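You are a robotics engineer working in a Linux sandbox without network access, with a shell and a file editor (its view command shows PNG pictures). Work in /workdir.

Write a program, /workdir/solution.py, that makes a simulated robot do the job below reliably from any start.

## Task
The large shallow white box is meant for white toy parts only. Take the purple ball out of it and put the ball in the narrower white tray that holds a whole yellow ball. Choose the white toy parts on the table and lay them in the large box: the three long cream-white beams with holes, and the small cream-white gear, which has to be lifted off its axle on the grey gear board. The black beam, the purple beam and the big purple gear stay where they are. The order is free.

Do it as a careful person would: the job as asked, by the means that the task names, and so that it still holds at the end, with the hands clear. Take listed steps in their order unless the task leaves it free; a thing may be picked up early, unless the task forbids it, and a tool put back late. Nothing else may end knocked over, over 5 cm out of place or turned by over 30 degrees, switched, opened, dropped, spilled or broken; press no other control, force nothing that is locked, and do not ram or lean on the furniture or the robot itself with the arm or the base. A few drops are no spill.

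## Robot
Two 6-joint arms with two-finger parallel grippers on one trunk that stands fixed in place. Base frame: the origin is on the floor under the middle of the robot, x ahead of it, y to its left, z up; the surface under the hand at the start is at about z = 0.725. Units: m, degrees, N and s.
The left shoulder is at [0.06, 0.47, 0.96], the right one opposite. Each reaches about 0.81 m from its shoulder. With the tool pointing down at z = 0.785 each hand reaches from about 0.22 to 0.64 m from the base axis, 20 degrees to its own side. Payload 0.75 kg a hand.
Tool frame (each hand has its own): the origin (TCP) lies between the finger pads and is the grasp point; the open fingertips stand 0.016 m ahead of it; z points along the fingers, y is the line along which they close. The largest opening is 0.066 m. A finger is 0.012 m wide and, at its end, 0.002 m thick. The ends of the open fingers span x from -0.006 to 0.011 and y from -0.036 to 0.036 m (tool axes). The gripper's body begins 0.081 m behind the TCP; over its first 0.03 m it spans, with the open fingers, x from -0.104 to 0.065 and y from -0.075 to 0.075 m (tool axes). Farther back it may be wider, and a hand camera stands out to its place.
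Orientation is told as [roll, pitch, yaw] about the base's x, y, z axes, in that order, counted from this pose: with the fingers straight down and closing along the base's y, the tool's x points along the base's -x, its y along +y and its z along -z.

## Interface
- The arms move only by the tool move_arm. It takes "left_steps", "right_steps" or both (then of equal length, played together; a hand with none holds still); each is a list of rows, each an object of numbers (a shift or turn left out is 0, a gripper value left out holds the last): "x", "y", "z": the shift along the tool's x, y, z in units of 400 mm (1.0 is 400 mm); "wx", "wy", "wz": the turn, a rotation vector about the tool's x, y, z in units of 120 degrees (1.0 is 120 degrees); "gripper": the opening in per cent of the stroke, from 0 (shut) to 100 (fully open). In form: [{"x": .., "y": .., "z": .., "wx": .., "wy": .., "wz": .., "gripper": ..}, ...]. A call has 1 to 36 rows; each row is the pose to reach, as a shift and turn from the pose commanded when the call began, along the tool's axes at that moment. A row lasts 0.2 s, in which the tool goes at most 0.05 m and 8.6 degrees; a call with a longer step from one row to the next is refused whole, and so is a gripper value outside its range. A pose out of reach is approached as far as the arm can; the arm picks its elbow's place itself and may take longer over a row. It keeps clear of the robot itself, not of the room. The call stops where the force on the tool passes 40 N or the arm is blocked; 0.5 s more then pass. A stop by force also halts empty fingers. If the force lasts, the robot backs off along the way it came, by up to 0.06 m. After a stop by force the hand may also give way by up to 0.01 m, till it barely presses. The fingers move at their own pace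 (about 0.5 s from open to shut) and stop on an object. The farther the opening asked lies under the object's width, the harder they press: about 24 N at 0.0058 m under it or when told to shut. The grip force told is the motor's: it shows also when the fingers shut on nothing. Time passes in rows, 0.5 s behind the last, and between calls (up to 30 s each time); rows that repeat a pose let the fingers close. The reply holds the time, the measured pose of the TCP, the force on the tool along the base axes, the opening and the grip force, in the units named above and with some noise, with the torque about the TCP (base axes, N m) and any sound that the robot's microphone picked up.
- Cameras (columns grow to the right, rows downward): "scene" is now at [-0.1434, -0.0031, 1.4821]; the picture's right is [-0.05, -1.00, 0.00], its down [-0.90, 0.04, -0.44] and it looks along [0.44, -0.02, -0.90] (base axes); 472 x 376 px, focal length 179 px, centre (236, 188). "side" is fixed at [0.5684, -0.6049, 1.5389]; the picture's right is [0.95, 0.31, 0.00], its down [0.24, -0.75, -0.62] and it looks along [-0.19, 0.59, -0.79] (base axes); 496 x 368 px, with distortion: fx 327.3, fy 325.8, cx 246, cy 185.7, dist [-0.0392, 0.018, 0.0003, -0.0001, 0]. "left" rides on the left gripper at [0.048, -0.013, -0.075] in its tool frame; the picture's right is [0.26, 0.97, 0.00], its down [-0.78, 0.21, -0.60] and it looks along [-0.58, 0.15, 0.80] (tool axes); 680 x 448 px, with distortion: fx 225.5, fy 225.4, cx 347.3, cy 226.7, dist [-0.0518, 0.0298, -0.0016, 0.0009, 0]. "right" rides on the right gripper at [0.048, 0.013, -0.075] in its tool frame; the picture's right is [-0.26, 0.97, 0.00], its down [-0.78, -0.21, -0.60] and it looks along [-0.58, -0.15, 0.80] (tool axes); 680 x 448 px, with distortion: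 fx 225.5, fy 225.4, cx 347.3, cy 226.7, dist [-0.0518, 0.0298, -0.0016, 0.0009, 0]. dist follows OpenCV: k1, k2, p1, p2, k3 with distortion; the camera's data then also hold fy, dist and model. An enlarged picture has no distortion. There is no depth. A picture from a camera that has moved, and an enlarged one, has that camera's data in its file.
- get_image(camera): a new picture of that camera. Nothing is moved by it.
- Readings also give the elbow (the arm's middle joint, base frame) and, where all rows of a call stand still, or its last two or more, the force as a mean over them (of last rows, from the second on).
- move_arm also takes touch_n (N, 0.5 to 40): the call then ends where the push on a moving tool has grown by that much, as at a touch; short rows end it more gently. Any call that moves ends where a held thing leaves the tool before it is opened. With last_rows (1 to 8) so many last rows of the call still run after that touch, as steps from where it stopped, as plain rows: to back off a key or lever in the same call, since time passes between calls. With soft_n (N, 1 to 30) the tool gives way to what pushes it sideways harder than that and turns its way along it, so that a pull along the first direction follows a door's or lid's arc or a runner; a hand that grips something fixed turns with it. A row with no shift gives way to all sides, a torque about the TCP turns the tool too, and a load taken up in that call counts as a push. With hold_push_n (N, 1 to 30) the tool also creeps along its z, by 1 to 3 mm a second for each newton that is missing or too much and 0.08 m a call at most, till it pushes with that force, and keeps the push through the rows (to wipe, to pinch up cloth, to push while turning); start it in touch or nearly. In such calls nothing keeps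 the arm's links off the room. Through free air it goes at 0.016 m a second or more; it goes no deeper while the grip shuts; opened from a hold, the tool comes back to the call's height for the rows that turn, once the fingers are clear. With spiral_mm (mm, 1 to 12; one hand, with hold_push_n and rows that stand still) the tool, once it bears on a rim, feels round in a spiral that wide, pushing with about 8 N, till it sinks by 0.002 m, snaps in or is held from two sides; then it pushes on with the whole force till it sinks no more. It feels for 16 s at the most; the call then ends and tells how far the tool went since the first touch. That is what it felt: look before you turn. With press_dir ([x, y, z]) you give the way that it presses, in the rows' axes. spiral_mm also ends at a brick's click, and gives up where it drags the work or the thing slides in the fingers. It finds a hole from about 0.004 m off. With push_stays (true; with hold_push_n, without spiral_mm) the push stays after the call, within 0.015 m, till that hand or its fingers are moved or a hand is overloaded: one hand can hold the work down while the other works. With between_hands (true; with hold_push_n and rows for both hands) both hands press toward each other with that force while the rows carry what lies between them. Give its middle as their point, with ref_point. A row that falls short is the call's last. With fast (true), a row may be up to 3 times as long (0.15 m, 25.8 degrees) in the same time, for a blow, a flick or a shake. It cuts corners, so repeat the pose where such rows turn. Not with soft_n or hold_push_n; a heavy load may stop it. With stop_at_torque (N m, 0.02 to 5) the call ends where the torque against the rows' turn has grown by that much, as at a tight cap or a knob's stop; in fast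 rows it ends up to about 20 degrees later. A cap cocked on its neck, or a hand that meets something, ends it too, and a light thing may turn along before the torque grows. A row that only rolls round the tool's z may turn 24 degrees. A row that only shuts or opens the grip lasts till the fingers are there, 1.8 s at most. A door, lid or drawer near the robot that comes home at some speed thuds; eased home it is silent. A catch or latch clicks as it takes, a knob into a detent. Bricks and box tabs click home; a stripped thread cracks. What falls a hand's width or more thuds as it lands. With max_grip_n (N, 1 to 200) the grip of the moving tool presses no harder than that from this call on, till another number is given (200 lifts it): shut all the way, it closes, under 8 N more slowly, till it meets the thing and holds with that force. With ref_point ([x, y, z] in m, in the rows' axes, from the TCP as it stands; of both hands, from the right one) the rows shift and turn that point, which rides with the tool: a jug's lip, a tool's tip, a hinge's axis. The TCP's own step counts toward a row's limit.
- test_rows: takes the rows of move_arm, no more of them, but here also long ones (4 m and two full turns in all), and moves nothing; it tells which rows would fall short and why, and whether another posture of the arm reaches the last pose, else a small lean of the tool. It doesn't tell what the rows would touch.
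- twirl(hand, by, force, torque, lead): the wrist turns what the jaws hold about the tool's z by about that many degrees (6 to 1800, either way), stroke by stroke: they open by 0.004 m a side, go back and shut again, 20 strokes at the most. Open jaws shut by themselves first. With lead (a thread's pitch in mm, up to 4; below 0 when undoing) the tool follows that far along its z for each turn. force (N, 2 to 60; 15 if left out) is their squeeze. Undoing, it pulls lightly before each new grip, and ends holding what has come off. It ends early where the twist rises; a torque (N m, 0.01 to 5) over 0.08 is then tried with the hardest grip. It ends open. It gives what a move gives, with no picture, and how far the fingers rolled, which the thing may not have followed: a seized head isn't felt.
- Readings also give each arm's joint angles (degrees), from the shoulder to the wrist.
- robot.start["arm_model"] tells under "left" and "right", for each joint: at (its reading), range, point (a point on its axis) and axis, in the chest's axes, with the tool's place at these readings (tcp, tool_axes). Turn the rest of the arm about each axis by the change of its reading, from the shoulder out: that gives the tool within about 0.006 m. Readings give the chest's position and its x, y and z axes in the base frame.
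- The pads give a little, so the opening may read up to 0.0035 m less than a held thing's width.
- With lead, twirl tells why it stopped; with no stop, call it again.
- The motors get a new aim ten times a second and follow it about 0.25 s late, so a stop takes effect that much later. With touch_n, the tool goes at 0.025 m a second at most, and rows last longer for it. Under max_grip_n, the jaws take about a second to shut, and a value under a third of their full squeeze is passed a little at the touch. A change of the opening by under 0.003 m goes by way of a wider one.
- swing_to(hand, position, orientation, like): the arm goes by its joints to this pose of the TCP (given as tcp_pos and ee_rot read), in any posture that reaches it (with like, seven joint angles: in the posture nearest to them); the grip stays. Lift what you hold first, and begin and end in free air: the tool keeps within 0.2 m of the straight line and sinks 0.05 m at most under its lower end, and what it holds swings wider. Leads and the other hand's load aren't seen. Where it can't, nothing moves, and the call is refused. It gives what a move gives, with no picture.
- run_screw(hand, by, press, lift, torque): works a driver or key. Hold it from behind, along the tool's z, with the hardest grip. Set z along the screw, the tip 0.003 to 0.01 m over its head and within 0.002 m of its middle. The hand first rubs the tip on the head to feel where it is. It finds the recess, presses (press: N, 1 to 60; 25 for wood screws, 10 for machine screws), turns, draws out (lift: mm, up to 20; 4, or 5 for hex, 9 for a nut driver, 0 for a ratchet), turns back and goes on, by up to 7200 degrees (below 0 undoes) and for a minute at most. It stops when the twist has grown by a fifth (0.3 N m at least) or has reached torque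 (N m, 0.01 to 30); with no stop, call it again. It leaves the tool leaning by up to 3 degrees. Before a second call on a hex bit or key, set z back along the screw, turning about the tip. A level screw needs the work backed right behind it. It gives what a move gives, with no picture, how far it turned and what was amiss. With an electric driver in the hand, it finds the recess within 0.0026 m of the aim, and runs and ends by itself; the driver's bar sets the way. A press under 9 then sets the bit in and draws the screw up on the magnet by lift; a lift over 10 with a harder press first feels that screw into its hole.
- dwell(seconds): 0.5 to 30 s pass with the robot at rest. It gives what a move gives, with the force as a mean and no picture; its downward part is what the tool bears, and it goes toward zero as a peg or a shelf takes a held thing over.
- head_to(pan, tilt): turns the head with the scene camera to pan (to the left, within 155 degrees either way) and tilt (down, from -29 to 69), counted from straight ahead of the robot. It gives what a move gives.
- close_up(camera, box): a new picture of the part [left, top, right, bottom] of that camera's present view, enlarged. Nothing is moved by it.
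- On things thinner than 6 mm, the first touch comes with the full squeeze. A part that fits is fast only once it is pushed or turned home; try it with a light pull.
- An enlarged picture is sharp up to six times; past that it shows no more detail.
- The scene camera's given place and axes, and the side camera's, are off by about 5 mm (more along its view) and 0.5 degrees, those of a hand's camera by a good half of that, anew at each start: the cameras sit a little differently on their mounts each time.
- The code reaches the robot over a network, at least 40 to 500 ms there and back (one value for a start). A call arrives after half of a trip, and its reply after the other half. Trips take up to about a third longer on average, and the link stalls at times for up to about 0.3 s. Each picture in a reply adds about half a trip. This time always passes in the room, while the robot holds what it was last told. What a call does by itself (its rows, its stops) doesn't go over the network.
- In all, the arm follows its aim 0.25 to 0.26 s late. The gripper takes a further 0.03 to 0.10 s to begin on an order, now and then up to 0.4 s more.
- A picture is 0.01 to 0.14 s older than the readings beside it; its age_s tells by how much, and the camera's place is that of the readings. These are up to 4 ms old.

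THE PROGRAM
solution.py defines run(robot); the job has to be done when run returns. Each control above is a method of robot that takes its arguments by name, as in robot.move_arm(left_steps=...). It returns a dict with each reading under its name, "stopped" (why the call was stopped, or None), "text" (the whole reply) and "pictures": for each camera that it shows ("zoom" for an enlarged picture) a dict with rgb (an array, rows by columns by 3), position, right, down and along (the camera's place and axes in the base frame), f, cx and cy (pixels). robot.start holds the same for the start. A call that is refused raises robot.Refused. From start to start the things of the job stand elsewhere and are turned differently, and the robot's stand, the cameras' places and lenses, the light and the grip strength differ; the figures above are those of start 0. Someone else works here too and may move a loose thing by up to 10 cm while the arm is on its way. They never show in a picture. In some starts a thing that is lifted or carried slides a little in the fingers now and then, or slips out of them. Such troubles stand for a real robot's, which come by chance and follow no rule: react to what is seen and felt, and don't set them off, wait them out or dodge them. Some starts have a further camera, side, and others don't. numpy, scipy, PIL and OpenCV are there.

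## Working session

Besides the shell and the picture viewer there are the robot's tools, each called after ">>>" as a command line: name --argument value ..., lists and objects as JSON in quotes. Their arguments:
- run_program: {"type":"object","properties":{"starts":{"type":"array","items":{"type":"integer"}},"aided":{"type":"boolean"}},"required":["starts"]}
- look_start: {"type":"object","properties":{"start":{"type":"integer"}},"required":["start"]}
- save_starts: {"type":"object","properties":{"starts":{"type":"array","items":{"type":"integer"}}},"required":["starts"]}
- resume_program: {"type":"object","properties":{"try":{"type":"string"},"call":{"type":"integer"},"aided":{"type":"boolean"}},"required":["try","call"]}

Start 0 reads:
time: 0.0
left_tcp_pos: [0.3539, 0.004, 0.9924]
left_ee_rot: [0.5, 0.6, -0.2]
left_wrist_force: [-1.1, 2.5, -1.5]
left_moment: [-0.1, -0.06, 0.01]
left_width: 0.066
left_grip_force: 0.0
left_joint angles: [57.7, 48.3, 0.0, 26.9, 0.3, 105.6, 57.5]
left_elbow: [0.201, 0.2471, 1.115]
right_tcp_pos: [0.335, -0.3559, 1.0256]
right_ee_rot: [-0.2, 0.4, 0.0]
right_wrist_force: [0.6, 0.3, -0.4]
right_moment: [0.02, -0.05, 0.02]
right_width: 0.066
right_grip_force: 0.1
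right_joint angles: [22.5, -10.9, 0.0, 108.6, 0.0, 82.7, 22.5]
right_elbow: [0.0621, -0.469, 1.2661]
chest position: [-0.0, -0.0, 0.96]
chest axes: [[1.0, 0.0, 0.0], [0.0, 1.0, 0.0], [0.0, 0.0, 1.0]]
head pan, tilt: [-2.8, 63.8]
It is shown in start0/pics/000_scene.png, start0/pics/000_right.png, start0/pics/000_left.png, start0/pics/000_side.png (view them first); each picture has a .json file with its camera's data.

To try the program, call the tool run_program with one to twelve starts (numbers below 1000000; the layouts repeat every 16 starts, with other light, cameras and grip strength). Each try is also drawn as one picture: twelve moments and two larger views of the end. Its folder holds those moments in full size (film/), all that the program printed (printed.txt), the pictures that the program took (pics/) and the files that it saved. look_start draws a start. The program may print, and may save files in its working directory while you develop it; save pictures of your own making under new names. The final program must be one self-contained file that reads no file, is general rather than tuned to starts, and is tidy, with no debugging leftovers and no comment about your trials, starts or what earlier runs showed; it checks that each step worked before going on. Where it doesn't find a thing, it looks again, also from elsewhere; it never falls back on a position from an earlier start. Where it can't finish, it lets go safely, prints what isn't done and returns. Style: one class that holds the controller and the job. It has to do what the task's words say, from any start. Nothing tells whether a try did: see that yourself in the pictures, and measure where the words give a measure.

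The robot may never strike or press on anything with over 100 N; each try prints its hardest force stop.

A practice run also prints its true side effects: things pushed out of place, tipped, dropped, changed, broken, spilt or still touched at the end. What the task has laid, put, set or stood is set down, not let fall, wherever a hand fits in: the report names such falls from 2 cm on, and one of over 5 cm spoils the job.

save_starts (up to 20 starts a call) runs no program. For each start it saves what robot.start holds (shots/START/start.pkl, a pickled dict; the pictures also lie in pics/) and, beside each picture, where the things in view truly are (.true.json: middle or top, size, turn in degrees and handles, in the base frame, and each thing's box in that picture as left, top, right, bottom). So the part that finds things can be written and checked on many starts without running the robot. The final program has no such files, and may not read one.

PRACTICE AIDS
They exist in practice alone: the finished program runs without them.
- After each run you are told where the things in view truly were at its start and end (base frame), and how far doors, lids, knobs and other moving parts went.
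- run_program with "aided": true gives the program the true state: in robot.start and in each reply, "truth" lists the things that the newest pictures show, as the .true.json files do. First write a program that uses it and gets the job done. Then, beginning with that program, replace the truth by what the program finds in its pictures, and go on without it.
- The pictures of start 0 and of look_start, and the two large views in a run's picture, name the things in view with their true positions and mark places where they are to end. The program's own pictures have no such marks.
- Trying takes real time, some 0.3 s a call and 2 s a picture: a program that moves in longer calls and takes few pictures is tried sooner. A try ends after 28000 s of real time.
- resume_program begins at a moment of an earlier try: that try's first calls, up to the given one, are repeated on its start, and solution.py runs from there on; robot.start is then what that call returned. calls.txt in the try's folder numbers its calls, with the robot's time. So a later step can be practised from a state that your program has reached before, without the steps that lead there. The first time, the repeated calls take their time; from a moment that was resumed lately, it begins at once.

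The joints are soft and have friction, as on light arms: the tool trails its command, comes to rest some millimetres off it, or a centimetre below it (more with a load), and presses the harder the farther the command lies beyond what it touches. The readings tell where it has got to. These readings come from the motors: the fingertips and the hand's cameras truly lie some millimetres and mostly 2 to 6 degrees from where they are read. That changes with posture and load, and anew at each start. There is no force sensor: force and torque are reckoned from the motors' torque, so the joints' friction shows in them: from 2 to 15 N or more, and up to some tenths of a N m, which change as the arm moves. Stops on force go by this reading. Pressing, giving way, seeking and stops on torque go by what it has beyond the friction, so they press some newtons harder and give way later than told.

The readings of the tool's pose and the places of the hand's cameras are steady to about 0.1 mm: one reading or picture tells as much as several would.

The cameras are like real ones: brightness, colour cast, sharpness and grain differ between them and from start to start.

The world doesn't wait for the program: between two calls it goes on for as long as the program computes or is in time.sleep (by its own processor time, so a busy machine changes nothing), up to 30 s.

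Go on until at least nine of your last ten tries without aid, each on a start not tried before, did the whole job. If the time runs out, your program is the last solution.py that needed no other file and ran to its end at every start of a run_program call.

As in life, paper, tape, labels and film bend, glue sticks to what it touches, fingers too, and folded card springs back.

```bash
cd /workdir; ls -laR . | head -50; cat start0/pics/*.json; nproc; free -g; python3 -V; pip list 2>/dev/null
```

```text
.:
total 16
drwxr-xr-x  4 agent agent 4096 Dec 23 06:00 .
drwxr-xr-x 22 root  root  4096 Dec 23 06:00 ..
drwxr-xr-x  2 agent agent 4096 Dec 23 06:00 pics
drwxr-xr-x  3 agent agent 4096 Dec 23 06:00 start0

./pics:
total 8
drwxr-xr-x 2 agent agent 4096 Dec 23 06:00 .
drwxr-xr-x 4 agent agent 4096 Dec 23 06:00 ..

./start0:
total 12
drwxr-xr-x 3 agent agent 4096 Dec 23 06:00 .
drwxr-xr-x 4 agent agent 4096 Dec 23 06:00 ..
drwxr-xr-x 2 agent agent 4096 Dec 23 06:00 pics

./start0/pics:
total 1248
drwxr-xr-x 2 agent agent   4096 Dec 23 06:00 .
drwxr-xr-x 3 agent agent   4096 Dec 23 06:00 ..
-rw-r--r-- 1 agent agent    277 Jan  1  1970 000_left.json
-rw-r--r-- 1 agent agent 356805 Jan  1  1970 000_left.png
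-rw-r--r-- 1 agent agent    279 Jan  1  1970 000_right.json
-rw-r--r-- 1 agent agent 313989 Jan  1  1970 000_right.png
-rw-r--r-- 1 agent agent    200 Jan  1  1970 000_scene.json
-rw-r--r-- 1 agent agent 257976 Jan  1  1970 000_scene.png
-rw-r--r-- 1 agent agent    274 Jan  1  1970 000_side.json
-rw-r--r-- 1 agent agent 316547 Jan  1  1970 000_side.png
{"position": [0.3073, -0.0096, 1.0666], "right": [-0.2526, 0.9675, 0.0111], "down": [0.7825, 0.1975, 0.5904], "along": [0.5691, 0.1579, -0.807], "f": 225.5, "cx": 347.3, "cy": 226.7, "fy": 225.4, "dist": [-0.0518, 0.0298, -0.0016, 0.0009, 0], "model": "radial", "age_s": 0.111}{"position": [0.2881, -0.3423, 1.1003], "right": [0.2557, 0.9668, -0.0051], "down": [0.7797, -0.203, 0.5923], "along": [0.5716, -0.1554, -0.8057], "f": 225.5, "cx": 347.3, "cy": 226.7, "fy": 225.4, "dist": [-0.0518, 0.0298, -0.0016, 0.0009, 0], "model": "radial", "age_s": 0.124}{"position": [-0.1434, -0.0031, 1.4821], "right": [-0.0492, -0.9988, 0.0], "down": [-0.8964, 0.0441, -0.441], "along": [0.4405, -0.0217, -0.8975], "f": 179.2, "cx": 236.0, "cy": 188.0, "age_s": 0.095}{"position": [0.5684, -0.6049, 1.5389], "right": [0.9501, 0.3119, 0.0], "down": [0.245, -0.7463, -0.6189], "along": [-0.1931, 0.588, -0.7855], "f": 327.3, "cx": 246.0, "cy": 185.7, "fy": 325.8, "dist": [-0.0392, 0.018, 0.0003, -0.0001, 0], "model": "radial", "age_s": 0.113}2
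               total        used        free      shared  buff/cache   available
Mem:               3           0           3           0           0           3
Swap:              0           0           0
Python 3.13.15
```

View /workdir/start0/pics/000_scene.png

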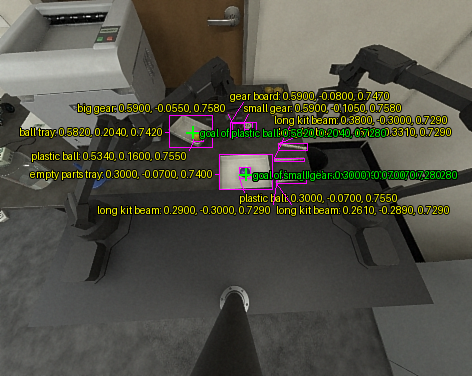

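View /workdir/start0/pics/000_right.png

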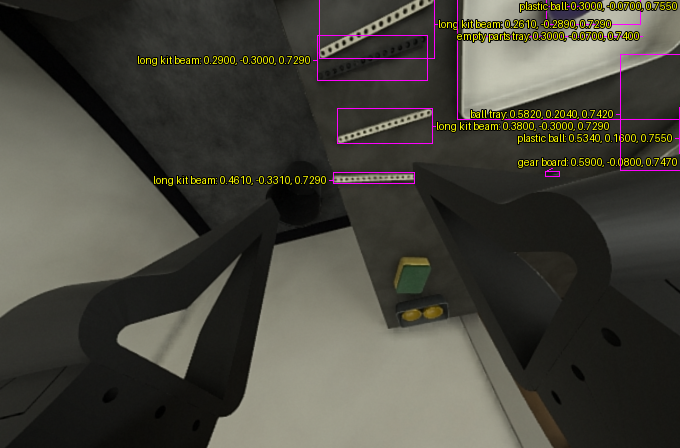

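View /workdir/start0/pics/000_left.png

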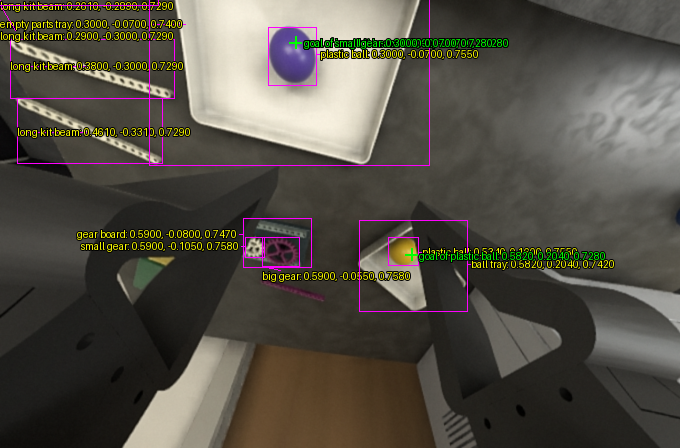

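View /workdir/start0/pics/000_side.png

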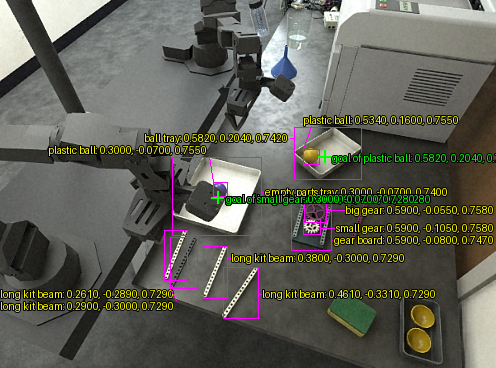

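>>> save_starts --starts '[0,1,2,3,4,5,6,7,8,9,10,11,12,13,14,15]'

```text
shots/0: start.pkl, pics/000_scene.true.json, pics/000_right.true.json, pics/000_left.true.json, pics/000_side.true.json
shots/1: start.pkl, pics/000_scene.true.json, pics/000_right.true.json, pics/000_left.true.json, pics/000_side.true.json
shots/2: start.pkl, pics/000_scene.true.json, pics/000_right.true.json, pics/000_left.true.json, pics/000_side.true.json
shots/3: start.pkl, pics/000_scene.true.json, pics/000_right.true.json, pics/000_left.true.json, pics/000_side.true.json
shots/4: start.pkl, pics/000_scene.true.json, pics/000_right.true.json, pics/000_left.true.json, pics/000_side.true.json
shots/5: start.pkl, pics/000_scene.true.json, pics/000_right.true.json, pics/000_left.true.json, pics/000_side.true.json
shots/6: start.pkl, pics/000_scene.true.json, pics/000_right.true.json, pics/000_left.true.json, pics/000_side.true.json
shots/7: start.pkl, pics/000_scene.true.json, pics/000_right.true.json, pics/000_left.true.json, pics/000_side.true.json
shots/8: start.pkl, pics/000_scene.true.json, pics/000_right.true.json, pics/000_left.true.json, pics/000_side.true.json
shots/9: start.pkl, pics/000_scene.true.json, pics/000_right.true.json, pics/000_left.true.json, pics/000_side.true.json
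shots/10: start.pkl, pics/000_scene.true.json, pics/000_right.true.json, pics/000_left.true.json, pics/000_side.true.json
shots/11: start.pkl, pics/000_scene.true.json, pics/000_right.true.json, pics/000_left.true.json, pics/000_side.true.json
shots/12: start.pkl, pics/000_scene.true.json, pics/000_right.true.json, pics/000_left.true.json, pics/000_side.true.json
shots/13: start.pkl, pics/000_scene.true.json, pics/000_right.true.json, pics/000_left.true.json, pics/000_side.true.json
shots/14: start.pkl, pics/000_scene.true.json, pics/000_right.true.json, pics/000_left.true.json, pics/000_side.true.json
shots/15: start.pkl, pics/000_scene.true.json, pics/000_right.true.json, pics/000_left.true.json, pics/000_side.true.json
```

```bash
cd /workdir; ls shots/0 shots/0/pics; cat shots/0/pics/000_scene.true.json; echo; python3 -c "
import pickle
d=pickle.load(open('shots/0/start.pkl','rb'))
for k,v in d.items():
    if k=='pictures':
        for c,p in v.items(): print(c,{a:(b.shape if hasattr(b,'shape') and b.ndim>1 else b) for a,b in p.items()})
    else: print(k,':',v)
"; python3 -c "
import numpy, scipy, cv2, PIL; print(numpy.__version__, scipy.__version__, cv2.__version__, PIL.__version__)
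import importlib
for m in ['matplotlib','sklearn','skimage','torch','numba']:
    try: importlib.import_module(m); print(m,'ok')
    except Exception as e: print(m,'no')
"
```

```text
shots/0:
pics
start.pkl

shots/0/pics:
000_left.json
000_left.png
000_left.true.json
000_right.json
000_right.png
000_right.true.json
000_scene.json
000_scene.png
000_scene.true.json
000_side.json
000_side.png
000_side.true.json
{"time_s": 0.0, "things": [{"name": "plastic ball", "centre": [0.3, -0.07, 0.755], "size": [0.052, 0.052, 0.052], "yaw": -90.0, "tilt": 0, "foot_top_z": [0.729, 0.781], "box": [239, 167, 250, 178]}, {"name": "white ball tray", "top": [0.582, 0.204, 0.728], "size": [0.182, 0.112], "yaw": 57.0}, {"name": "long kit beam", "centre": [0.261, -0.289, 0.729], "size": [0.148, 0.009, 0.008], "yaw": -85.0, "tilt": 0, "foot_top_z": [0.725, 0.733], "box": [276, 177, 306, 183]}, {"name": "white empty parts tray", "top": [0.3, -0.07, 0.728], "size": [0.222, 0.182], "yaw": -90.0}, {"name": "long kit beam", "centre": [0.461, -0.331, 0.729], "size": [0.148, 0.009, 0.008], "yaw": -105.0, "tilt": 0, "foot_top_z": [0.725, 0.733], "box": [278, 143, 307, 150]}, {"name": "long kit beam", "centre": [0.38, -0.3, 0.729], "size": [0.148, 0.009, 0.008], "yaw": -90.0, "tilt": 0, "foot_top_z": [0.725, 0.733], "box": [274, 158, 304, 161]}, {"name": "small gear", "centre": [0.59, -0.105, 0.758], "size": [0.044, 0.044, 0.006], "yaw": -90.0, "tilt": 0, "foot_top_z": [0.755, 0.761], "box": [244, 122, 252, 129]}, {"name": "empty parts tray", "centre": [0.3, -0.07, 0.74], "size": [0.24, 0.2, 0.03], "yaw": -90.0, "tilt": 0, "foot_top_z": [0.725, 0.755], "box": [219, 154, 272, 189]}, {"name": "long kit beam", "centre": [0.29, -0.3, 0.729], "size": [0.148, 0.009, 0.008], "yaw": -90.0, "tilt": 0, "foot_top_z":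 [0.725, 0.733], "box": [277, 173, 308, 177]}, {"name": "plastic ball", "centre": [0.534, 0.16, 0.755], "size": [0.052, 0.052, 0.052], "yaw": 59.0, "tilt": 45, "foot_top_z": [0.711, 0.799], "box": [193, 131, 203, 141]}, {"name": "big gear", "centre": [0.59, -0.055, 0.758], "size": [0.064, 0.064, 0.006], "yaw": -90.0, "tilt": 0, "foot_top_z": [0.755, 0.761], "box": [232, 123, 244, 131]}, {"name": "gear board", "centre": [0.59, -0.08, 0.747], "size": [0.14, 0.09, 0.044], "yaw": -90.0, "tilt": 0, "foot_top_z": [0.725, 0.769], "box": [230, 122, 256, 137]}, {"name": "ball tray", "centre": [0.582, 0.204, 0.742], "size": [0.2, 0.13, 0.035], "yaw": 57.0, "tilt": 0, "foot_top_z": [0.725, 0.76], "box": [169, 115, 212, 147]}]}
stopped : None
text : time: 0.0
left_tcp_pos: [0.3539, 0.004, 0.9924]
left_ee_rot: [0.5, 0.6, -0.2]
left_wrist_force: [-1.1, 2.5, -1.5]
left_moment: [-0.1, -0.06, 0.01]
left_width: 0.066
left_grip_force: 0.0
left_joint angles: [57.7, 48.3, 0.0, 26.9, 0.3, 105.6, 57.5]
left_elbow: [0.201, 0.2471, 1.115]
right_tcp_pos: [0.335, -0.3559, 1.0256]
right_ee_rot: [-0.2, 0.4, 0.0]
right_wrist_force: [0.6, 0.3, -0.4]
right_moment: [0.02, -0.05, 0.02]
right_width: 0.066
right_grip_force: 0.1
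right_joint angles: [22.5, -10.9, 0.0, 108.6, 0.0, 82.7, 22.5]
right_elbow: [0.0621, -0.469, 1.2661]
chest position: [-0.0, -0.0, 0.96]
chest axes: [[1.0, 0.0, 0.0], [0.0, 1.0, 0.0], [0.0, 0.0, 1.0]]
head pan, tilt: [-2.8, 63.8]
time : 0.0
left_tcp_pos : [0.3539, 0.004, 0.9924]
left_ee_rot : [0.5, 0.6, -0.2]
left_wrist_force : [-1.1, 2.5, -1.5]
left_moment : [-0.1, -0.06, 0.01]
left_width : 0.066
left_grip_force : 0.0
left_joint angles : [57.7, 48.3, 0.0, 26.9, 0.3, 105.6, 57.5]
left_elbow : [0.201, 0.2471, 1.115]
right_tcp_pos : [0.335, -0.3559, 1.0256]
right_ee_rot : [-0.2, 0.4, 0.0]
right_wrist_force : [0.6, 0.3, -0.4]
right_moment : [0.02, -0.05, 0.02]
right_width : 0.066
right_grip_force : 0.1
right_joint angles : [22.5, -10.9, 0.0, 108.6, 0.0, 82.7, 22.5]
right_elbow : [0.0621, -0.469, 1.2661]
chest position : [-0.0, -0.0, 0.96]
chest axes : [[1.0, 0.0, 0.0], [0.0, 1.0, 0.0], [0.0, 0.0, 1.0]]
head pan, tilt : [-2.8, 63.8]
scene {'position': array([-0.1434, -0.0031,  1.4821]), 'right': array([-0.0492, -0.9988,  0.    ]), 'down': array([-0.8964,  0.0441, -0.441 ]), 'along': array([ 0.4405, -0.0217, -0.8975]), 'f': 179.2, 'cx': 236.0, 'cy': 188.0, 'age_s': 0.095, 'rgb': (376, 472, 3)}
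right {'position': array([ 0.2881, -0.3423,  1.1003]), 'right': array([ 0.2557,  0.9668, -0.0051]), 'down': array([ 0.7797, -0.203 ,  0.5923]), 'along': array([ 0.5716, -0.1554, -0.8057]), 'f': 225.5, 'cx': 347.3, 'cy': 226.7, 'fy': 225.4, 'dist': array([-0.0518,  0.0298, -0.0016,  0.0009,  0.    ]), 'model': 'radial', 'age_s': 0.124, 'rgb': (448, 680, 3)}
left {'position': array([ 0.3073, -0.0096,  1.0666]), 'right': array([-0.2526,  0.9675,  0.0111]), 'down': array([0.7825, 0.1975, 0.5904]), 'along': array([ 0.5691,  0.1579, -0.807 ]), 'f': 225.5, 'cx': 347.3, 'cy': 226.7, 'fy': 225.4, 'dist': array([-0.0518,  0.0298, -0.0016,  0.0009,  0.    ]), 'model': 'radial', 'age_s': 0.111, 'rgb': (448, 680, 3)}
side {'position': array([ 0.5684, -0.6049,  1.5389]), 'right': array([0.9501, 0.3119, 0.    ]), 'down': array([ 0.245 , -0.7463, -0.6189]), 'along': array([-0.1931,  0.588 , -0.7855]), 'f': 327.3, 'cx': 246.0, 'cy': 185.7, 'fy': 325.8, 'dist': array([-0.0392,  0.018 ,  0.0003, -0.0001,  0.    ]), 'model': 'radial', 'age_s': 0.113, 'rgb': (368, 496, 3)}
arm_model : {'left': {'at': [57.69, 48.28, 0.0, 26.9, 0.27, 105.62, 57.53], 'range': [[-175.0, 175.0], [-104.0, 70.0], [0.0, 0.0], [2.0, 178.0], [-175.0, 175.0], [-105.0, 126.0], [-175.0, 175.0]], 'point': [[0.06, 0.47, -0.0481], [0.06, 0.47, 0.0], [0.06, 0.47, 0.0], [0.2009, 0.2473, 0.1552], [0.3042, 0.0838, 0.2063], [0.3559, 0.0021, 0.2319], [0.3547, 0.0031, 0.1272]], 'axis': [[0.0, 0.0, -1.0], [0.8452, 0.5345, 0.0], [0.0, 0.0, 0.0], [0.8452, 0.5345, 0.0], [-0.5167, 0.8171, -0.2557], [0.8458, 0.5335, -0.0046], [0.0114, -0.0094, 0.9999]], 'slides': [False, False, False, False, False, False, False], 'tcp': [0.3537, 0.004, 0.0322], 'tool_axes': [[-0.9999, 0.0033, 0.0106], [0.0034, 1.0, 0.0093], [-0.0106, 0.0094, -0.9999]]},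 'right': {'at': [22.54, -10.86, 0.0, 108.64, 0.01, 82.69, 22.47], 'range': [[-175.0, 175.0], [-104.0, 70.0], [0.0, 0.0], [2.0, 178.0], [-175.0, 175.0], [-105.0, 126.0], [-175.0, 175.0]], 'point': [[0.06, -0.47, -0.048], [0.06, -0.47, 0.0], [0.06, -0.47, 0.0], [0.0618, -0.4693, 0.3058], [0.2448, -0.3933, 0.2788], [0.3363, -0.3553, 0.2652], [0.3355, -0.3556, 0.1605]], 'axis': [[0.0, 0.0, 1.0], [-0.3833, 0.9236, 0.0], [0.0, 0.0, 0.0], [-0.3833, 0.9236, 0.0], [0.9151, 0.3798, -0.1354], [-0.3833, 0.9236, 0.0002], [-0.0077, -0.003, -1.0]], 'slides': [False, False, False, False, False, False, False], 'tcp': [0.3349, -0.3559, 0.0655], 'tool_axes': [[-1.0, -0.0003, 0.0069], [-0.0003, 1.0, -0.003], [-0.0069, -0.003, -1.0]]}}
2.3.5 1.16.1 4.12.0 12.3.0
matplotlib no
sklearn no
skimage no
torch no
numba no
```

```bash
cd /workdir; cat > tool_truth.py <<'E'
import json,glob,pickle,sys
for s in range(16):
    th={}
    for f in glob.glob(f'shots/{s}/pics/*.true.json'):
        for t in json.load(open(f))['things']:
            th[(t['name'],tuple(t.get('centre',t.get('top'))))]=t
    d=pickle.load(open(f'shots/{s}/start.pkl','rb'))
    print('==',s,list(d['pictures']),d['left_tcp_pos'],d['right_tcp_pos'],d['chest position'],d['head pan, tilt'],d['pictures']['scene']['position'],d['pictures']['scene']['f'],d['pictures']['left']['f'],d['pictures']['left']['rgb'].shape, d['arm_model']['left']['point'][1])
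    for k in sorted(th):
        t=th[k]
        if 'top' in t: continue
        print('   ',k,t['size'],t['yaw'])
E
python3 tool_truth.py
```

```text
== 0 ['scene', 'right', 'left', 'side'] [0.3539, 0.004, 0.9924] [0.335, -0.3559, 1.0256] [-0.0, -0.0, 0.96] [-2.8, 63.8] [-0.1434 -0.0031  1.4821] 179.2 225.5 (448, 680, 3) [0.06, 0.47, 0.0]
    ('ball tray', (0.582, 0.204, 0.742)) [0.2, 0.13, 0.035] 57.0
    ('big gear', (0.59, -0.055, 0.758)) [0.064, 0.064, 0.006] -90.0
    ('empty parts tray', (0.3, -0.07, 0.74)) [0.24, 0.2, 0.03] -90.0
    ('gear board', (0.59, -0.08, 0.747)) [0.14, 0.09, 0.044] -90.0
    ('long kit beam', (0.261, -0.289, 0.729)) [0.148, 0.009, 0.008] -85.0
    ('long kit beam', (0.29, -0.3, 0.729)) [0.148, 0.009, 0.008] -90.0
    ('long kit beam', (0.38, -0.3, 0.729)) [0.148, 0.009, 0.008] -90.0
    ('long kit beam', (0.461, -0.331, 0.729)) [0.148, 0.009, 0.008] -105.0
    ('plastic ball', (0.3, -0.07, 0.755)) [0.052, 0.052, 0.052] -90.0
    ('plastic ball', (0.534, 0.16, 0.755)) [0.052, 0.052, 0.052] 59.0
    ('small gear', (0.59, -0.105, 0.758)) [0.044, 0.044, 0.006] -90.0
== 1 ['scene', 'right', 'left', 'side'] [0.3507, 0.0476, 0.9719] [0.4124, -0.4154, 1.0566] [0.0, -0.0, 0.96] [-13.9, 53.0] [-0.1331 -0.0183  1.4953] 177.4 225.5 (448, 680, 3) [0.06, 0.47, 0.0]
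    ('ball tray', (0.613, 0.081, 0.742)) [0.2, 0.13, 0.035] -89.0
    ('big gear', (0.64, -0.105, 0.758)) [0.064, 0.064, 0.006] -90.0
    ('empty parts tray', (0.398, -0.12, 0.74)) [0.24, 0.2, 0.03] -90.0
    ('gear board', (0.64, -0.13, 0.747)) [0.14, 0.09, 0.044] -90.0
    ('long kit beam', (0.268, -0.267, 0.729)) [0.148, 0.009, 0.008] 92.0
    ('long kit beam', (0.388, -0.35, 0.729)) [0.148, 0.009, 0.008] -90.0
    ('long kit beam', (0.504, -0.364, 0.729)) [0.148, 0.009, 0.008] -100.0
    ('long kit beam', (0.639, -0.307, 0.729)) [0.148, 0.009, 0.008] 124.0
    ('plastic ball', (0.398, -0.12, 0.755)) [0.052, 0.052, 0.052] -90.0
    ('plastic ball', (0.627, 0.144, 0.755)) [0.052, 0.052, 0.052] -87.0
    ('small gear', (0.64, -0.155, 0.758)) [0.044, 0.044, 0.006] -90.0
== 2 ['scene', 'right', 'left', 'side'] [0.352, 0.0363, 0.9994] [0.3241, -0.4007, 0.9804] [0.0001, -0.0, 0.9598] [-15.9, 58.1] [-0.1391 -0.0193  1.4888] 212.7 225.5 (448, 680, 3) [0.06, 0.47, 0.0]
    ('ball tray', (0.556, 0.153, 0.742)) [0.2, 0.13, 0.035] 71.0
    ('big gear', (0.64, -0.105, 0.758)) [0.064, 0.064, 0.006] -90.0
    ('empty parts tray', (0.368, -0.12, 0.74)) [0.24, 0.2, 0.03] -90.0
    ('gear board', (0.64, -0.13, 0.747)) [0.14, 0.09, 0.044] -90.0
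    ('long kit beam', (0.296, -0.37, 0.729)) [0.148, 0.009, 0.008] -115.0
    ('long kit beam', (0.358, -0.35, 0.729)) [0.148, 0.009, 0.008] -90.0
    ('long kit beam', (0.448, -0.35, 0.729)) [0.148, 0.009, 0.008] -90.0
    ('long kit beam', (0.606, -0.369, 0.729)) [0.148, 0.009, 0.008] 152.0
    ('plastic ball', (0.368, -0.12, 0.755)) [0.052, 0.052, 0.052] -90.0
    ('plastic ball', (0.521, 0.099, 0.755)) [0.052, 0.052, 0.052] 73.0Traceback (most recent call last):
  File "/workdir/tool_truth.py", line 12, in <module>
    print('   ',k,t['size'],t['yaw'])
                  ~^^^^^^^^
KeyError: 'size'
```

```bash
cd /workdir; mkdir -p v; python3 -c "
from PIL import Image
import numpy as np
for k in range(2):
    W=Image.new('RGB',(472*4,376*2))
    for i in range(8):
        im=Image.open(f'shots/{k*8+i}/pics/000_scene.png').resize((472,376))
        W.paste(im,((i%4)*472,(i//4)*376))
    W.save(f'v/scene{k}.png')
"
```

```text
(no output)
```

```bash
cd /workdir; sed -i "s/print('   ',k,t\['size'\],t\['yaw'\])/print('   ',k,t.get('size'),t.get('yaw'),'' if 'size' in t else t)/" tool_truth.py; python3 tool_truth.py | tail -n +24
```

```text
    ('small gear', (0.64, -0.155, 0.758)) [0.044, 0.044, 0.006] -90.0 
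== 2 ['scene', 'right', 'left', 'side'] [0.352, 0.0363, 0.9994] [0.3241, -0.4007, 0.9804] [0.0001, -0.0, 0.9598] [-15.9, 58.1] [-0.1391 -0.0193  1.4888] 212.7 225.5 (448, 680, 3) [0.06, 0.47, 0.0]
    ('ball tray', (0.556, 0.153, 0.742)) [0.2, 0.13, 0.035] 71.0 
    ('big gear', (0.64, -0.105, 0.758)) [0.064, 0.064, 0.006] -90.0 
    ('empty parts tray', (0.368, -0.12, 0.74)) [0.24, 0.2, 0.03] -90.0 
    ('gear board', (0.64, -0.13, 0.747)) [0.14, 0.09, 0.044] -90.0 
    ('long kit beam', (0.296, -0.37, 0.729)) [0.148, 0.009, 0.008] -115.0 
    ('long kit beam', (0.358, -0.35, 0.729)) [0.148, 0.009, 0.008] -90.0 
    ('long kit beam', (0.448, -0.35, 0.729)) [0.148, 0.009, 0.008] -90.0 
    ('long kit beam', (0.606, -0.369, 0.729)) [0.148, 0.009, 0.008] 152.0 
    ('plastic ball', (0.368, -0.12, 0.755)) [0.052, 0.052, 0.052] -90.0 
    ('plastic ball', (0.521, 0.099, 0.755)) [0.052, 0.052, 0.052] 73.0 
    ('printer power switch', (0.57, 0.341, 0.791)) None None {'name': 'printer power switch', 'centre': [0.57, 0.341, 0.791], 'handles': [[0.565, 0.341, 0.794]], 'moves': 'turns', 'axis': [-0.07, 1.0, 0.0], 'pivot': [0.573, 0.341, 0.79], 'now': 24.0, 'shut_open': [0.0, 24.0], 'box': [472, 286, 486, 301]}
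    ('small gear', (0.64, -0.155, 0.758)) [0.044, 0.044, 0.006] -90.0 
== 3 ['scene', 'right', 'left', 'side'] [0.2871, -0.0297, 0.943] [0.305, -0.4224, 1.0091] [0.0001, -0.0001, 0.9602] [-18.8, 43.8] [-0.1267 -0.0273  1.5083] 191.0 225.5 (448, 680, 3) [0.06, 0.47, 0.0]
    ('ball tray', (0.562, 0.063, 0.742)) [0.2, 0.13, 0.035] -91.0 
    ('big gear', (0.59, -0.105, 0.758)) [0.064, 0.064, 0.006] -90.0 
    ('empty parts tray', (0.38, -0.164, 0.74)) [0.24, 0.2, 0.03] -90.0 
    ('gear board', (0.59, -0.13, 0.747)) [0.14, 0.09, 0.044] -90.0 
    ('long kit beam', (0.254, -0.392, 0.729)) [0.148, 0.009, 0.008] -62.0 
    ('long kit beam', (0.37, -0.394, 0.729)) [0.148, 0.009, 0.008] -90.0 
    ('long kit beam', (0.561, -0.436, 0.729)) [0.148, 0.009, 0.008] -175.0 
    ('long kit beam', (0.6, -0.333, 0.729)) [0.148, 0.009, 0.008] -75.0 
    ('plastic ball', (0.38, -0.164, 0.755)) [0.052, 0.052, 0.052] -90.0 
    ('plastic ball', (0.579, 0.125, 0.755)) [0.052, 0.052, 0.052] -89.0 
    ('small gear', (0.59, -0.155, 0.758)) [0.044, 0.044, 0.006] -90.0 
== 4 ['scene', 'right', 'left', 'side'] [0.3665, 0.4551, 1.0318] [0.2891, 0.0116, 0.9434] [-0.0001, -0.0, 0.9601] [13.0, 54.3] [-0.1341  0.0168  1.4936] 192.9 225.5 (448, 680, 3) [0.06, 0.47, 0.0]
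    ('ball tray', (0.297, 0.479, 0.742)) [0.2, 0.13, 0.035] 3.0 
    ('big gear', (0.456, 0.379, 0.758)) [0.064, 0.064, 0.006] -45.0 
    ('empty parts tray', (0.255, 0.156, 0.74)) [0.24, 0.2, 0.03] -45.0 
    ('gear board', (0.474, 0.361, 0.747)) [0.14, 0.09, 0.044] -45.0 
    ('long kit beam', (0.385, -0.071, 0.729)) [0.148, 0.009, 0.008] -61.0 
    ('long kit beam', (0.41, -0.014, 0.729)) [0.148, 0.009, 0.008] -45.0 
    ('long kit beam', (0.474, 0.049, 0.729)) [0.148, 0.009, 0.008] -45.0 
    ('long kit beam', (0.523, 0.495, 0.729)) [0.148, 0.009, 0.008] -55.0 
    ('long kit beam', (0.532, 0.176, 0.729)) [0.148, 0.009, 0.008] 18.0 
    ('plastic ball', (0.234, 0.492, 0.755)) [0.052, 0.052, 0.052] 5.0 
    ('plastic ball', (0.255, 0.156, 0.755)) [0.052, 0.052, 0.052] -45.0 
    ('small gear', (0.492, 0.343, 0.758)) [0.044, 0.044, 0.006] -45.0 
    ('stop key', (0.164, 0.721, 1.151)) None None {'name': 'stop key', 'centre': [0.164, 0.721, 1.151], 'handles': [[0.164, 0.721, 1.153]], 'moves': 'slides', 'axis': [0.0, 0.0, -1.0], 'now': -0.0, 'shut_open': [0.0, 0.002]}
== 5 ['scene', 'right', 'left', 'side'] [0.3506, 0.047, 1.0019] [0.4, -0.3222, 1.0713] [-0.0001, -0.0, 0.9599] [-9.5, 50.4] [-0.1291 -0.013   1.4989] 202.2 225.5 (448, 680, 3) [0.06, 0.47, 0.0]
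    ('ball tray', (0.611, 0.188, 0.742)) [0.2, 0.13, 0.035] 13.0 
    ('big gear', (0.59, -0.055, 0.758)) [0.064, 0.064, 0.006] -90.0 
    ('empty parts tray', (0.417, -0.07, 0.74)) [0.24, 0.2, 0.03] -90.0 
    ('gear board', (0.59, -0.08, 0.747)) [0.14, 0.09, 0.044] -90.0 
    ('long kit beam', (0.231, -0.272, 0.729)) [0.148, 0.009, 0.008] 53.0 
    ('long kit beam', (0.407, -0.3, 0.729)) [0.148, 0.009, 0.008] -90.0 
    ('long kit beam', (0.557, -0.257, 0.729)) [0.148, 0.009, 0.008] -85.0 
    ('long kit beam', (0.613, -0.317, 0.729)) [0.148, 0.009, 0.008] -100.0 
    ('plastic ball', (0.417, -0.07, 0.755)) [0.052, 0.052, 0.052] -90.0 
    ('plastic ball', (0.546, 0.189, 0.755)) [0.052, 0.052, 0.052] 15.0 
    ('small gear', (0.59, -0.105, 0.758)) [0.044, 0.044, 0.006] -90.0 
== 6 ['scene', 'right', 'left', 'side'] [0.2882, 0.0349, 1.0708] [0.3942, -0.4342, 1.009] [0.0001, 0.0003, 0.9599] [-4.3, 43.9] [-0.1225 -0.0063  1.5082] 234.1 225.5 (448, 680, 3) [0.06, 0.47, 0.0]
    ('empty parts tray', (0.378, -0.12, 0.74)) [0.24, 0.2, 0.03] -90.0 
    ('long kit beam', (0.3, -0.358, 0.729)) [0.148, 0.009, 0.008] 120.0 
    ('long kit beam', (0.368, -0.35, 0.729)) [0.148, 0.009, 0.008] -90.0 
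    ('long kit beam', (0.51, -0.295, 0.729)) [0.148, 0.009, 0.008] 92.0 
    ('long kit beam', (0.65, -0.311, 0.729)) [0.148, 0.009, 0.008] 63.0 
    ('plastic ball', (0.378, -0.12, 0.755)) [0.052, 0.052, 0.052] -90.0 
    ('small gear', (0.64, -0.155, 0.758)) [0.044, 0.044, 0.006] -90.0 
== 7 ['scene', 'right', 'left', 'side'] [0.3665, 0.4474, 0.9757] [0.2893, 0.0002, 0.944] [-0.0001, -0.0, 0.9601] [27.5, 51.0] [-0.1376  0.0362  1.498 ] 206.0 225.5 (448, 680, 3) [0.06, 0.47, 0.0]
    ('ball tray', (0.295, 0.474, 0.742)) [0.2, 0.13, 0.035] -61.0 
    ('big gear', (0.456, 0.379, 0.758)) [0.064, 0.064, 0.006] -45.0 
    ('empty parts tray', (0.268, 0.169, 0.74)) [0.24, 0.2, 0.03] -45.0 
    ('gear board', (0.474, 0.361, 0.747)) [0.14, 0.09, 0.044] -45.0 
    ('long kit beam', (0.368, -0.048, 0.729)) [0.148, 0.009, 0.008] 141.0 
    ('long kit beam', (0.424, -0.001, 0.729)) [0.148, 0.009, 0.008] -45.0 
    ('long kit beam', (0.487, 0.063, 0.729)) [0.148, 0.009, 0.008] -45.0 
    ('long kit beam', (0.523, 0.495, 0.729)) [0.148, 0.009, 0.008] -55.0 
    ('long kit beam', (0.631, 0.176, 0.729)) [0.148, 0.009, 0.008] 13.0 
    ('plastic ball', (0.268, 0.169, 0.755)) [0.052, 0.052, 0.052] -45.0 
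    ('plastic ball', (0.278, 0.537, 0.755)) [0.052, 0.052, 0.052] -59.0 
    ('small gear', (0.492, 0.343, 0.758)) [0.044, 0.044, 0.006] -45.0 
== 8 ['scene', 'right', 'left', 'side'] [0.3453, 0.4636, 1.002] [0.2894, 0.0105, 0.9843] [-0.0001, 0.0001, 0.96] [13.3, 58.9] [-0.1391  0.0161  1.4878] 177.4 225.5 (448, 680, 3) [0.06, 0.47, 0.0]
    ('ball tray', (0.277, 0.501, 0.742)) [0.2, 0.13, 0.035] -4.0 
    ('big gear', (0.456, 0.379, 0.758)) [0.064, 0.064, 0.006] -45.0 
    ('empty parts tray', (0.257, 0.158, 0.74)) [0.24, 0.2, 0.03] -45.0 
    ('gear board', (0.474, 0.361, 0.747)) [0.14, 0.09, 0.044] -45.0 
    ('long kit beam', (0.38, -0.061, 0.729)) [0.148, 0.009, 0.008] -61.0 
    ('long kit beam', (0.413, -0.011, 0.729)) [0.148, 0.009, 0.008] -45.0 
    ('long kit beam', (0.477, 0.052, 0.729)) [0.148, 0.009, 0.008] -45.0 
    ('long kit beam', (0.523, 0.495, 0.729)) [0.148, 0.009, 0.008] -55.0 
    ('long kit beam', (0.619, 0.202, 0.729)) [0.148, 0.009, 0.008] 90.0 
    ('plastic ball', (0.216, 0.521, 0.755)) [0.052, 0.052, 0.052] -2.0 
    ('plastic ball', (0.257, 0.158, 0.755)) [0.052, 0.052, 0.052] -45.0 
    ('small gear', (0.492, 0.343, 0.758)) [0.044, 0.044, 0.006] -45.0 
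== 9 ['scene', 'right', 'left', 'side'] [0.2867, 0.0452, 1.0428] [0.4279, -0.3078, 1.0523] [0.0, -0.0, 0.96] [-7.5, 61.2] [-0.1406 -0.0088  1.4851] 218.4 225.5 (448, 680, 3) [0.06, 0.47, 0.0]
    ('big gear', (0.59, -0.005, 0.758)) [0.064, 0.064, 0.006] -90.0 
    ('empty parts tray', (0.38, -0.062, 0.74)) [0.24, 0.2, 0.03] -90.0 
    ('gear board', (0.59, -0.03, 0.747)) [0.14, 0.09, 0.044] -90.0 
    ('long kit beam', (0.272, -0.276, 0.729)) [0.148, 0.009, 0.008] -147.0 
    ('long kit beam', (0.37, -0.292, 0.729)) [0.148, 0.009, 0.008] -90.0 
    ('long kit beam', (0.514, -0.314, 0.729)) [0.148, 0.009, 0.008] 6.0 
    ('long kit beam', (0.565, -0.206, 0.729)) [0.148, 0.009, 0.008] 85.0 
    ('plastic ball', (0.38, -0.062, 0.755)) [0.052, 0.052, 0.052] -90.0 
    ('plastic ball', (0.528, 0.196, 0.755)) [0.052, 0.052, 0.052] 56.0 
    ('small gear', (0.59, -0.055, 0.758)) [0.044, 0.044, 0.006] -90.0 
    ('sponge', (0.73, -0.25, 0.741)) None None {'name': 'sponge', 'centre': [0.73, -0.25, 0.741], 'corners': [[0.782, -0.237, 0.728], [0.698, -0.207, 0.728], [0.678, -0.263, 0.728], [0.762, -0.294, 0.742]], 'top_z': 0.757}
== 10 ['scene', 'right', 'left', 'side'] [0.2834, 0.0635, 1.0532] [0.4402, -0.3125, 1.0031] [-0.0001, -0.0001, 0.96] [3.8, 51.4] [-0.1293  0.0052  1.4975] 203.6 225.5 (448, 680, 3) [0.06, 0.47, 0.0]
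    ('ball tray', (0.478, 0.252, 0.742)) [0.2, 0.13, 0.035] -15.0 
    ('big gear', (0.59, -0.055, 0.758)) [0.064, 0.064, 0.006] -90.0 
    ('empty parts tray', (0.38, -0.019, 0.74)) [0.24, 0.2, 0.03] -90.0 
    ('gear board', (0.59, -0.08, 0.747)) [0.14, 0.09, 0.044] -90.0 
    ('long kit beam', (0.281, -0.225, 0.729)) [0.148, 0.009, 0.008] -159.0 
    ('long kit beam', (0.37, -0.249, 0.729)) [0.148, 0.009, 0.008] -90.0 
    ('long kit beam', (0.456, -0.327, 0.729)) [0.148, 0.009, 0.008] 36.0 
    ('long kit beam', (0.552, -0.288, 0.729)) [0.148, 0.009, 0.008] 86.0 
    ('plastic ball', (0.38, -0.019, 0.755)) [0.052, 0.052, 0.052] -90.0 
    ('plastic ball', (0.421, 0.283, 0.755)) [0.052, 0.052, 0.052] -13.0 
    ('small gear', (0.59, -0.105, 0.758)) [0.044, 0.044, 0.006] -90.0 
    ('sponge', (0.73, -0.3, 0.741)) None None {'name': 'sponge', 'centre': [0.73, -0.3, 0.741], 'corners': [[0.782, -0.287, 0.728], [0.698, -0.257, 0.728], [0.678, -0.313, 0.728], [0.762, -0.344, 0.742]], 'top_z': 0.757, 'box': [144, 244, 181, 268]}
== 11 ['scene', 'right', 'left', 'side'] [0.3779, 0.2412, 1.0361] [0.3437, -0.0848, 1.0216] [-0.0001, -0.0001, 0.9601] [0.2, 58.1] [-1.3630e-01  2.0000e-04  1.4889e+00] 179.7 225.5 (448, 680, 3) [0.06, 0.47, 0.0]
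    ('ball tray', (0.48, 0.393, 0.742)) [0.2, 0.13, 0.035] 170.0 
    ('big gear', (0.59, 0.145, 0.758)) [0.064, 0.064, 0.006] -90.0 
    ('empty parts tray', (0.301, 0.13, 0.74)) [0.24, 0.2, 0.03] -90.0 
    ('gear board', (0.59, 0.12, 0.747)) [0.14, 0.09, 0.044] -90.0 
    ('long kit beam', (0.224, -0.137, 0.729)) [0.148, 0.009, 0.008] -60.0 
    ('long kit beam', (0.291, -0.1, 0.729)) [0.148, 0.009, 0.008] -90.0 
    ('long kit beam', (0.468, -0.133, 0.729)) [0.148, 0.009, 0.008] -7.0 
    ('long kit beam', (0.48, -0.073, 0.729)) [0.148, 0.009, 0.008] 0.0 
    ('plastic ball', (0.301, 0.13, 0.755)) [0.052, 0.052, 0.052] -90.0 
    ('plastic ball', (0.539, 0.367, 0.755)) [0.052, 0.052, 0.052] 172.0 
    ('small gear', (0.59, 0.095, 0.758)) [0.044, 0.044, 0.006] -90.0 
== 12 ['scene', 'right', 'left', 'side'] [0.3534, 0.0097, 0.9696] [0.3551, -0.3454, 0.9797] [0.0, -0.0, 0.96] [-2.3, 52.2] [-0.1292 -0.0031  1.4953] 242.8 225.5 (448, 680, 3) [0.06, 0.47, 0.0]
    ('ball tray', (0.533, 0.122, 0.742)) [0.2, 0.13, 0.035] 173.0 
    ('big gear', (0.64, -0.105, 0.758)) [0.064, 0.064, 0.006] -90.0 
    ('empty parts tray', (0.389, -0.12, 0.74)) [0.24, 0.2, 0.03] -90.0 
    ('gear board', (0.64, -0.13, 0.747)) [0.14, 0.09, 0.044] -90.0 
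    ('long kit beam', (0.33, -0.357, 0.729)) [0.148, 0.009, 0.008] 91.0 
    ('long kit beam', (0.379, -0.35, 0.729)) [0.148, 0.009, 0.008] -90.0 
    ('long kit beam', (0.469, -0.35, 0.729)) [0.148, 0.009, 0.008] -90.0 
    ('long kit beam', (0.592, -0.357, 0.729)) [0.148, 0.009, 0.008] -154.0 
    ('plastic ball', (0.389, -0.12, 0.755)) [0.052, 0.052, 0.052] -90.0 
    ('plastic ball', (0.593, 0.098, 0.755)) [0.052, 0.052, 0.052] 175.0 
    ('small gear', (0.64, -0.155, 0.758)) [0.044, 0.044, 0.006] -90.0 
== 13 ['scene', 'right', 'left', 'side'] [0.3504, 0.048, 1.0037] [0.4066, -0.2652, 0.9677] [-0.0001, 0.0, 0.9601] [-9.9, 49.0] [-0.128  -0.0139  1.5008] 220.7 225.5 (448, 680, 3) [0.06, 0.47, 0.0]
    ('ball tray', (0.542, 0.264, 0.742)) [0.2, 0.13, 0.035] -7.0 
    ('big gear', (0.59, -0.055, 0.758)) [0.064, 0.064, 0.006] -90.0 
    ('empty parts tray', (0.38, -0.042, 0.74)) [0.24, 0.2, 0.03] -90.0 
    ('gear board', (0.59, -0.08, 0.747)) [0.14, 0.09, 0.044] -90.0 
    ('long kit beam', (0.309, -0.261, 0.729)) [0.148, 0.009, 0.008] 68.0 
    ('long kit beam', (0.37, -0.272, 0.729)) [0.148, 0.009, 0.008] -90.0 
    ('long kit beam', (0.49, -0.247, 0.729)) [0.148, 0.009, 0.008] -175.0 
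    ('long kit beam', (0.584, -0.189, 0.729)) [0.148, 0.009, 0.008] 5.0 
    ('plastic ball', (0.38, -0.042, 0.755)) [0.052, 0.052, 0.052] -90.0 
    ('plastic ball', (0.482, 0.288, 0.755)) [0.052, 0.052, 0.052] -5.0 
    ('small gear', (0.59, -0.105, 0.758)) [0.044, 0.044, 0.006] -90.0 
    ('sponge', (0.73, -0.3, 0.741)) None None {'name': 'sponge', 'centre': [0.73, -0.3, 0.741], 'corners': [[0.782, -0.287, 0.728], [0.698, -0.257, 0.728], [0.678, -0.313, 0.728], [0.762, -0.344, 0.742]], 'top_z': 0.757, 'box': [107, 261, 158, 289]}
== 14 ['scene', 'right', 'left', 'side'] [0.2884, 0.0284, 1.0601] [0.3676, -0.3705, 1.0509] [0.0, -0.0, 0.9601] [-12.3, 52.9] [-0.1324 -0.0163  1.4955] 232.0 225.5 (448, 680, 3) [0.06, 0.47, 0.0]
    ('empty parts tray', (0.43, -0.068, 0.74)) [0.24, 0.2, 0.03] -90.0 
    ('long kit beam', (0.308, -0.321, 0.729)) [0.148, 0.009, 0.008] 118.0 
    ('long kit beam', (0.42, -0.298, 0.729)) [0.148, 0.009, 0.008] -90.0 
    ('long kit beam', (0.523, -0.274, 0.729)) [0.148, 0.009, 0.008] 67.0 
    ('long kit beam', (0.632, -0.296, 0.729)) [0.148, 0.009, 0.008] -102.0 
    ('plastic ball', (0.43, -0.068, 0.755)) [0.052, 0.052, 0.052] -90.0 
    ('small gear', (0.64, -0.155, 0.758)) [0.044, 0.044, 0.006] -90.0 
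== 15 ['scene', 'right', 'left', 'side'] [0.2871, 0.0424, 1.0444] [0.4219, -0.3505, 1.0067] [0.0002, 0.0001, 0.96] [-4.5, 58.0] [-0.1365 -0.0055  1.4889] 192.7 225.5 (448, 680, 3) [0.06, 0.47, 0.0]
    ('ball tray', (0.454, 0.25, 0.742)) [0.2, 0.13, 0.035] 177.0 
    ('big gear', (0.59, -0.055, 0.758)) [0.064, 0.064, 0.006] -90.0 
    ('empty parts tray', (0.38, -0.027, 0.74)) [0.24, 0.2, 0.03] -90.0 
    ('gear board', (0.59, -0.08, 0.747)) [0.14, 0.09, 0.044] -90.0 
    ('long kit beam', (0.241, -0.306, 0.729)) [0.148, 0.009, 0.008] -29.0 
    ('long kit beam', (0.37, -0.257, 0.729)) [0.148, 0.009, 0.008] -90.0 
    ('long kit beam', (0.494, -0.292, 0.729)) [0.148, 0.009, 0.008] 68.0 
    ('long kit beam', (0.647, -0.195, 0.729)) [0.148, 0.009, 0.008] -159.0 
    ('plastic ball', (0.38, -0.027, 0.755)) [0.052, 0.052, 0.052] -90.0 
    ('plastic ball', (0.516, 0.23, 0.755)) [0.052, 0.052, 0.052] 178.0 
    ('small gear', (0.59, -0.105, 0.758)) [0.044, 0.044, 0.006] -90.0 
    ('sponge', (0.73, -0.3, 0.741)) None None {'name': 'sponge', 'centre': [0.73, -0.3, 0.741], 'corners': [[0.782, -0.287, 0.728], [0.698, -0.257, 0.728], [0.678, -0.313, 0.728], [0.762, -0.344, 0.742]], 'top_z': 0.757, 'box': [139, 260, 163, 276]}
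```

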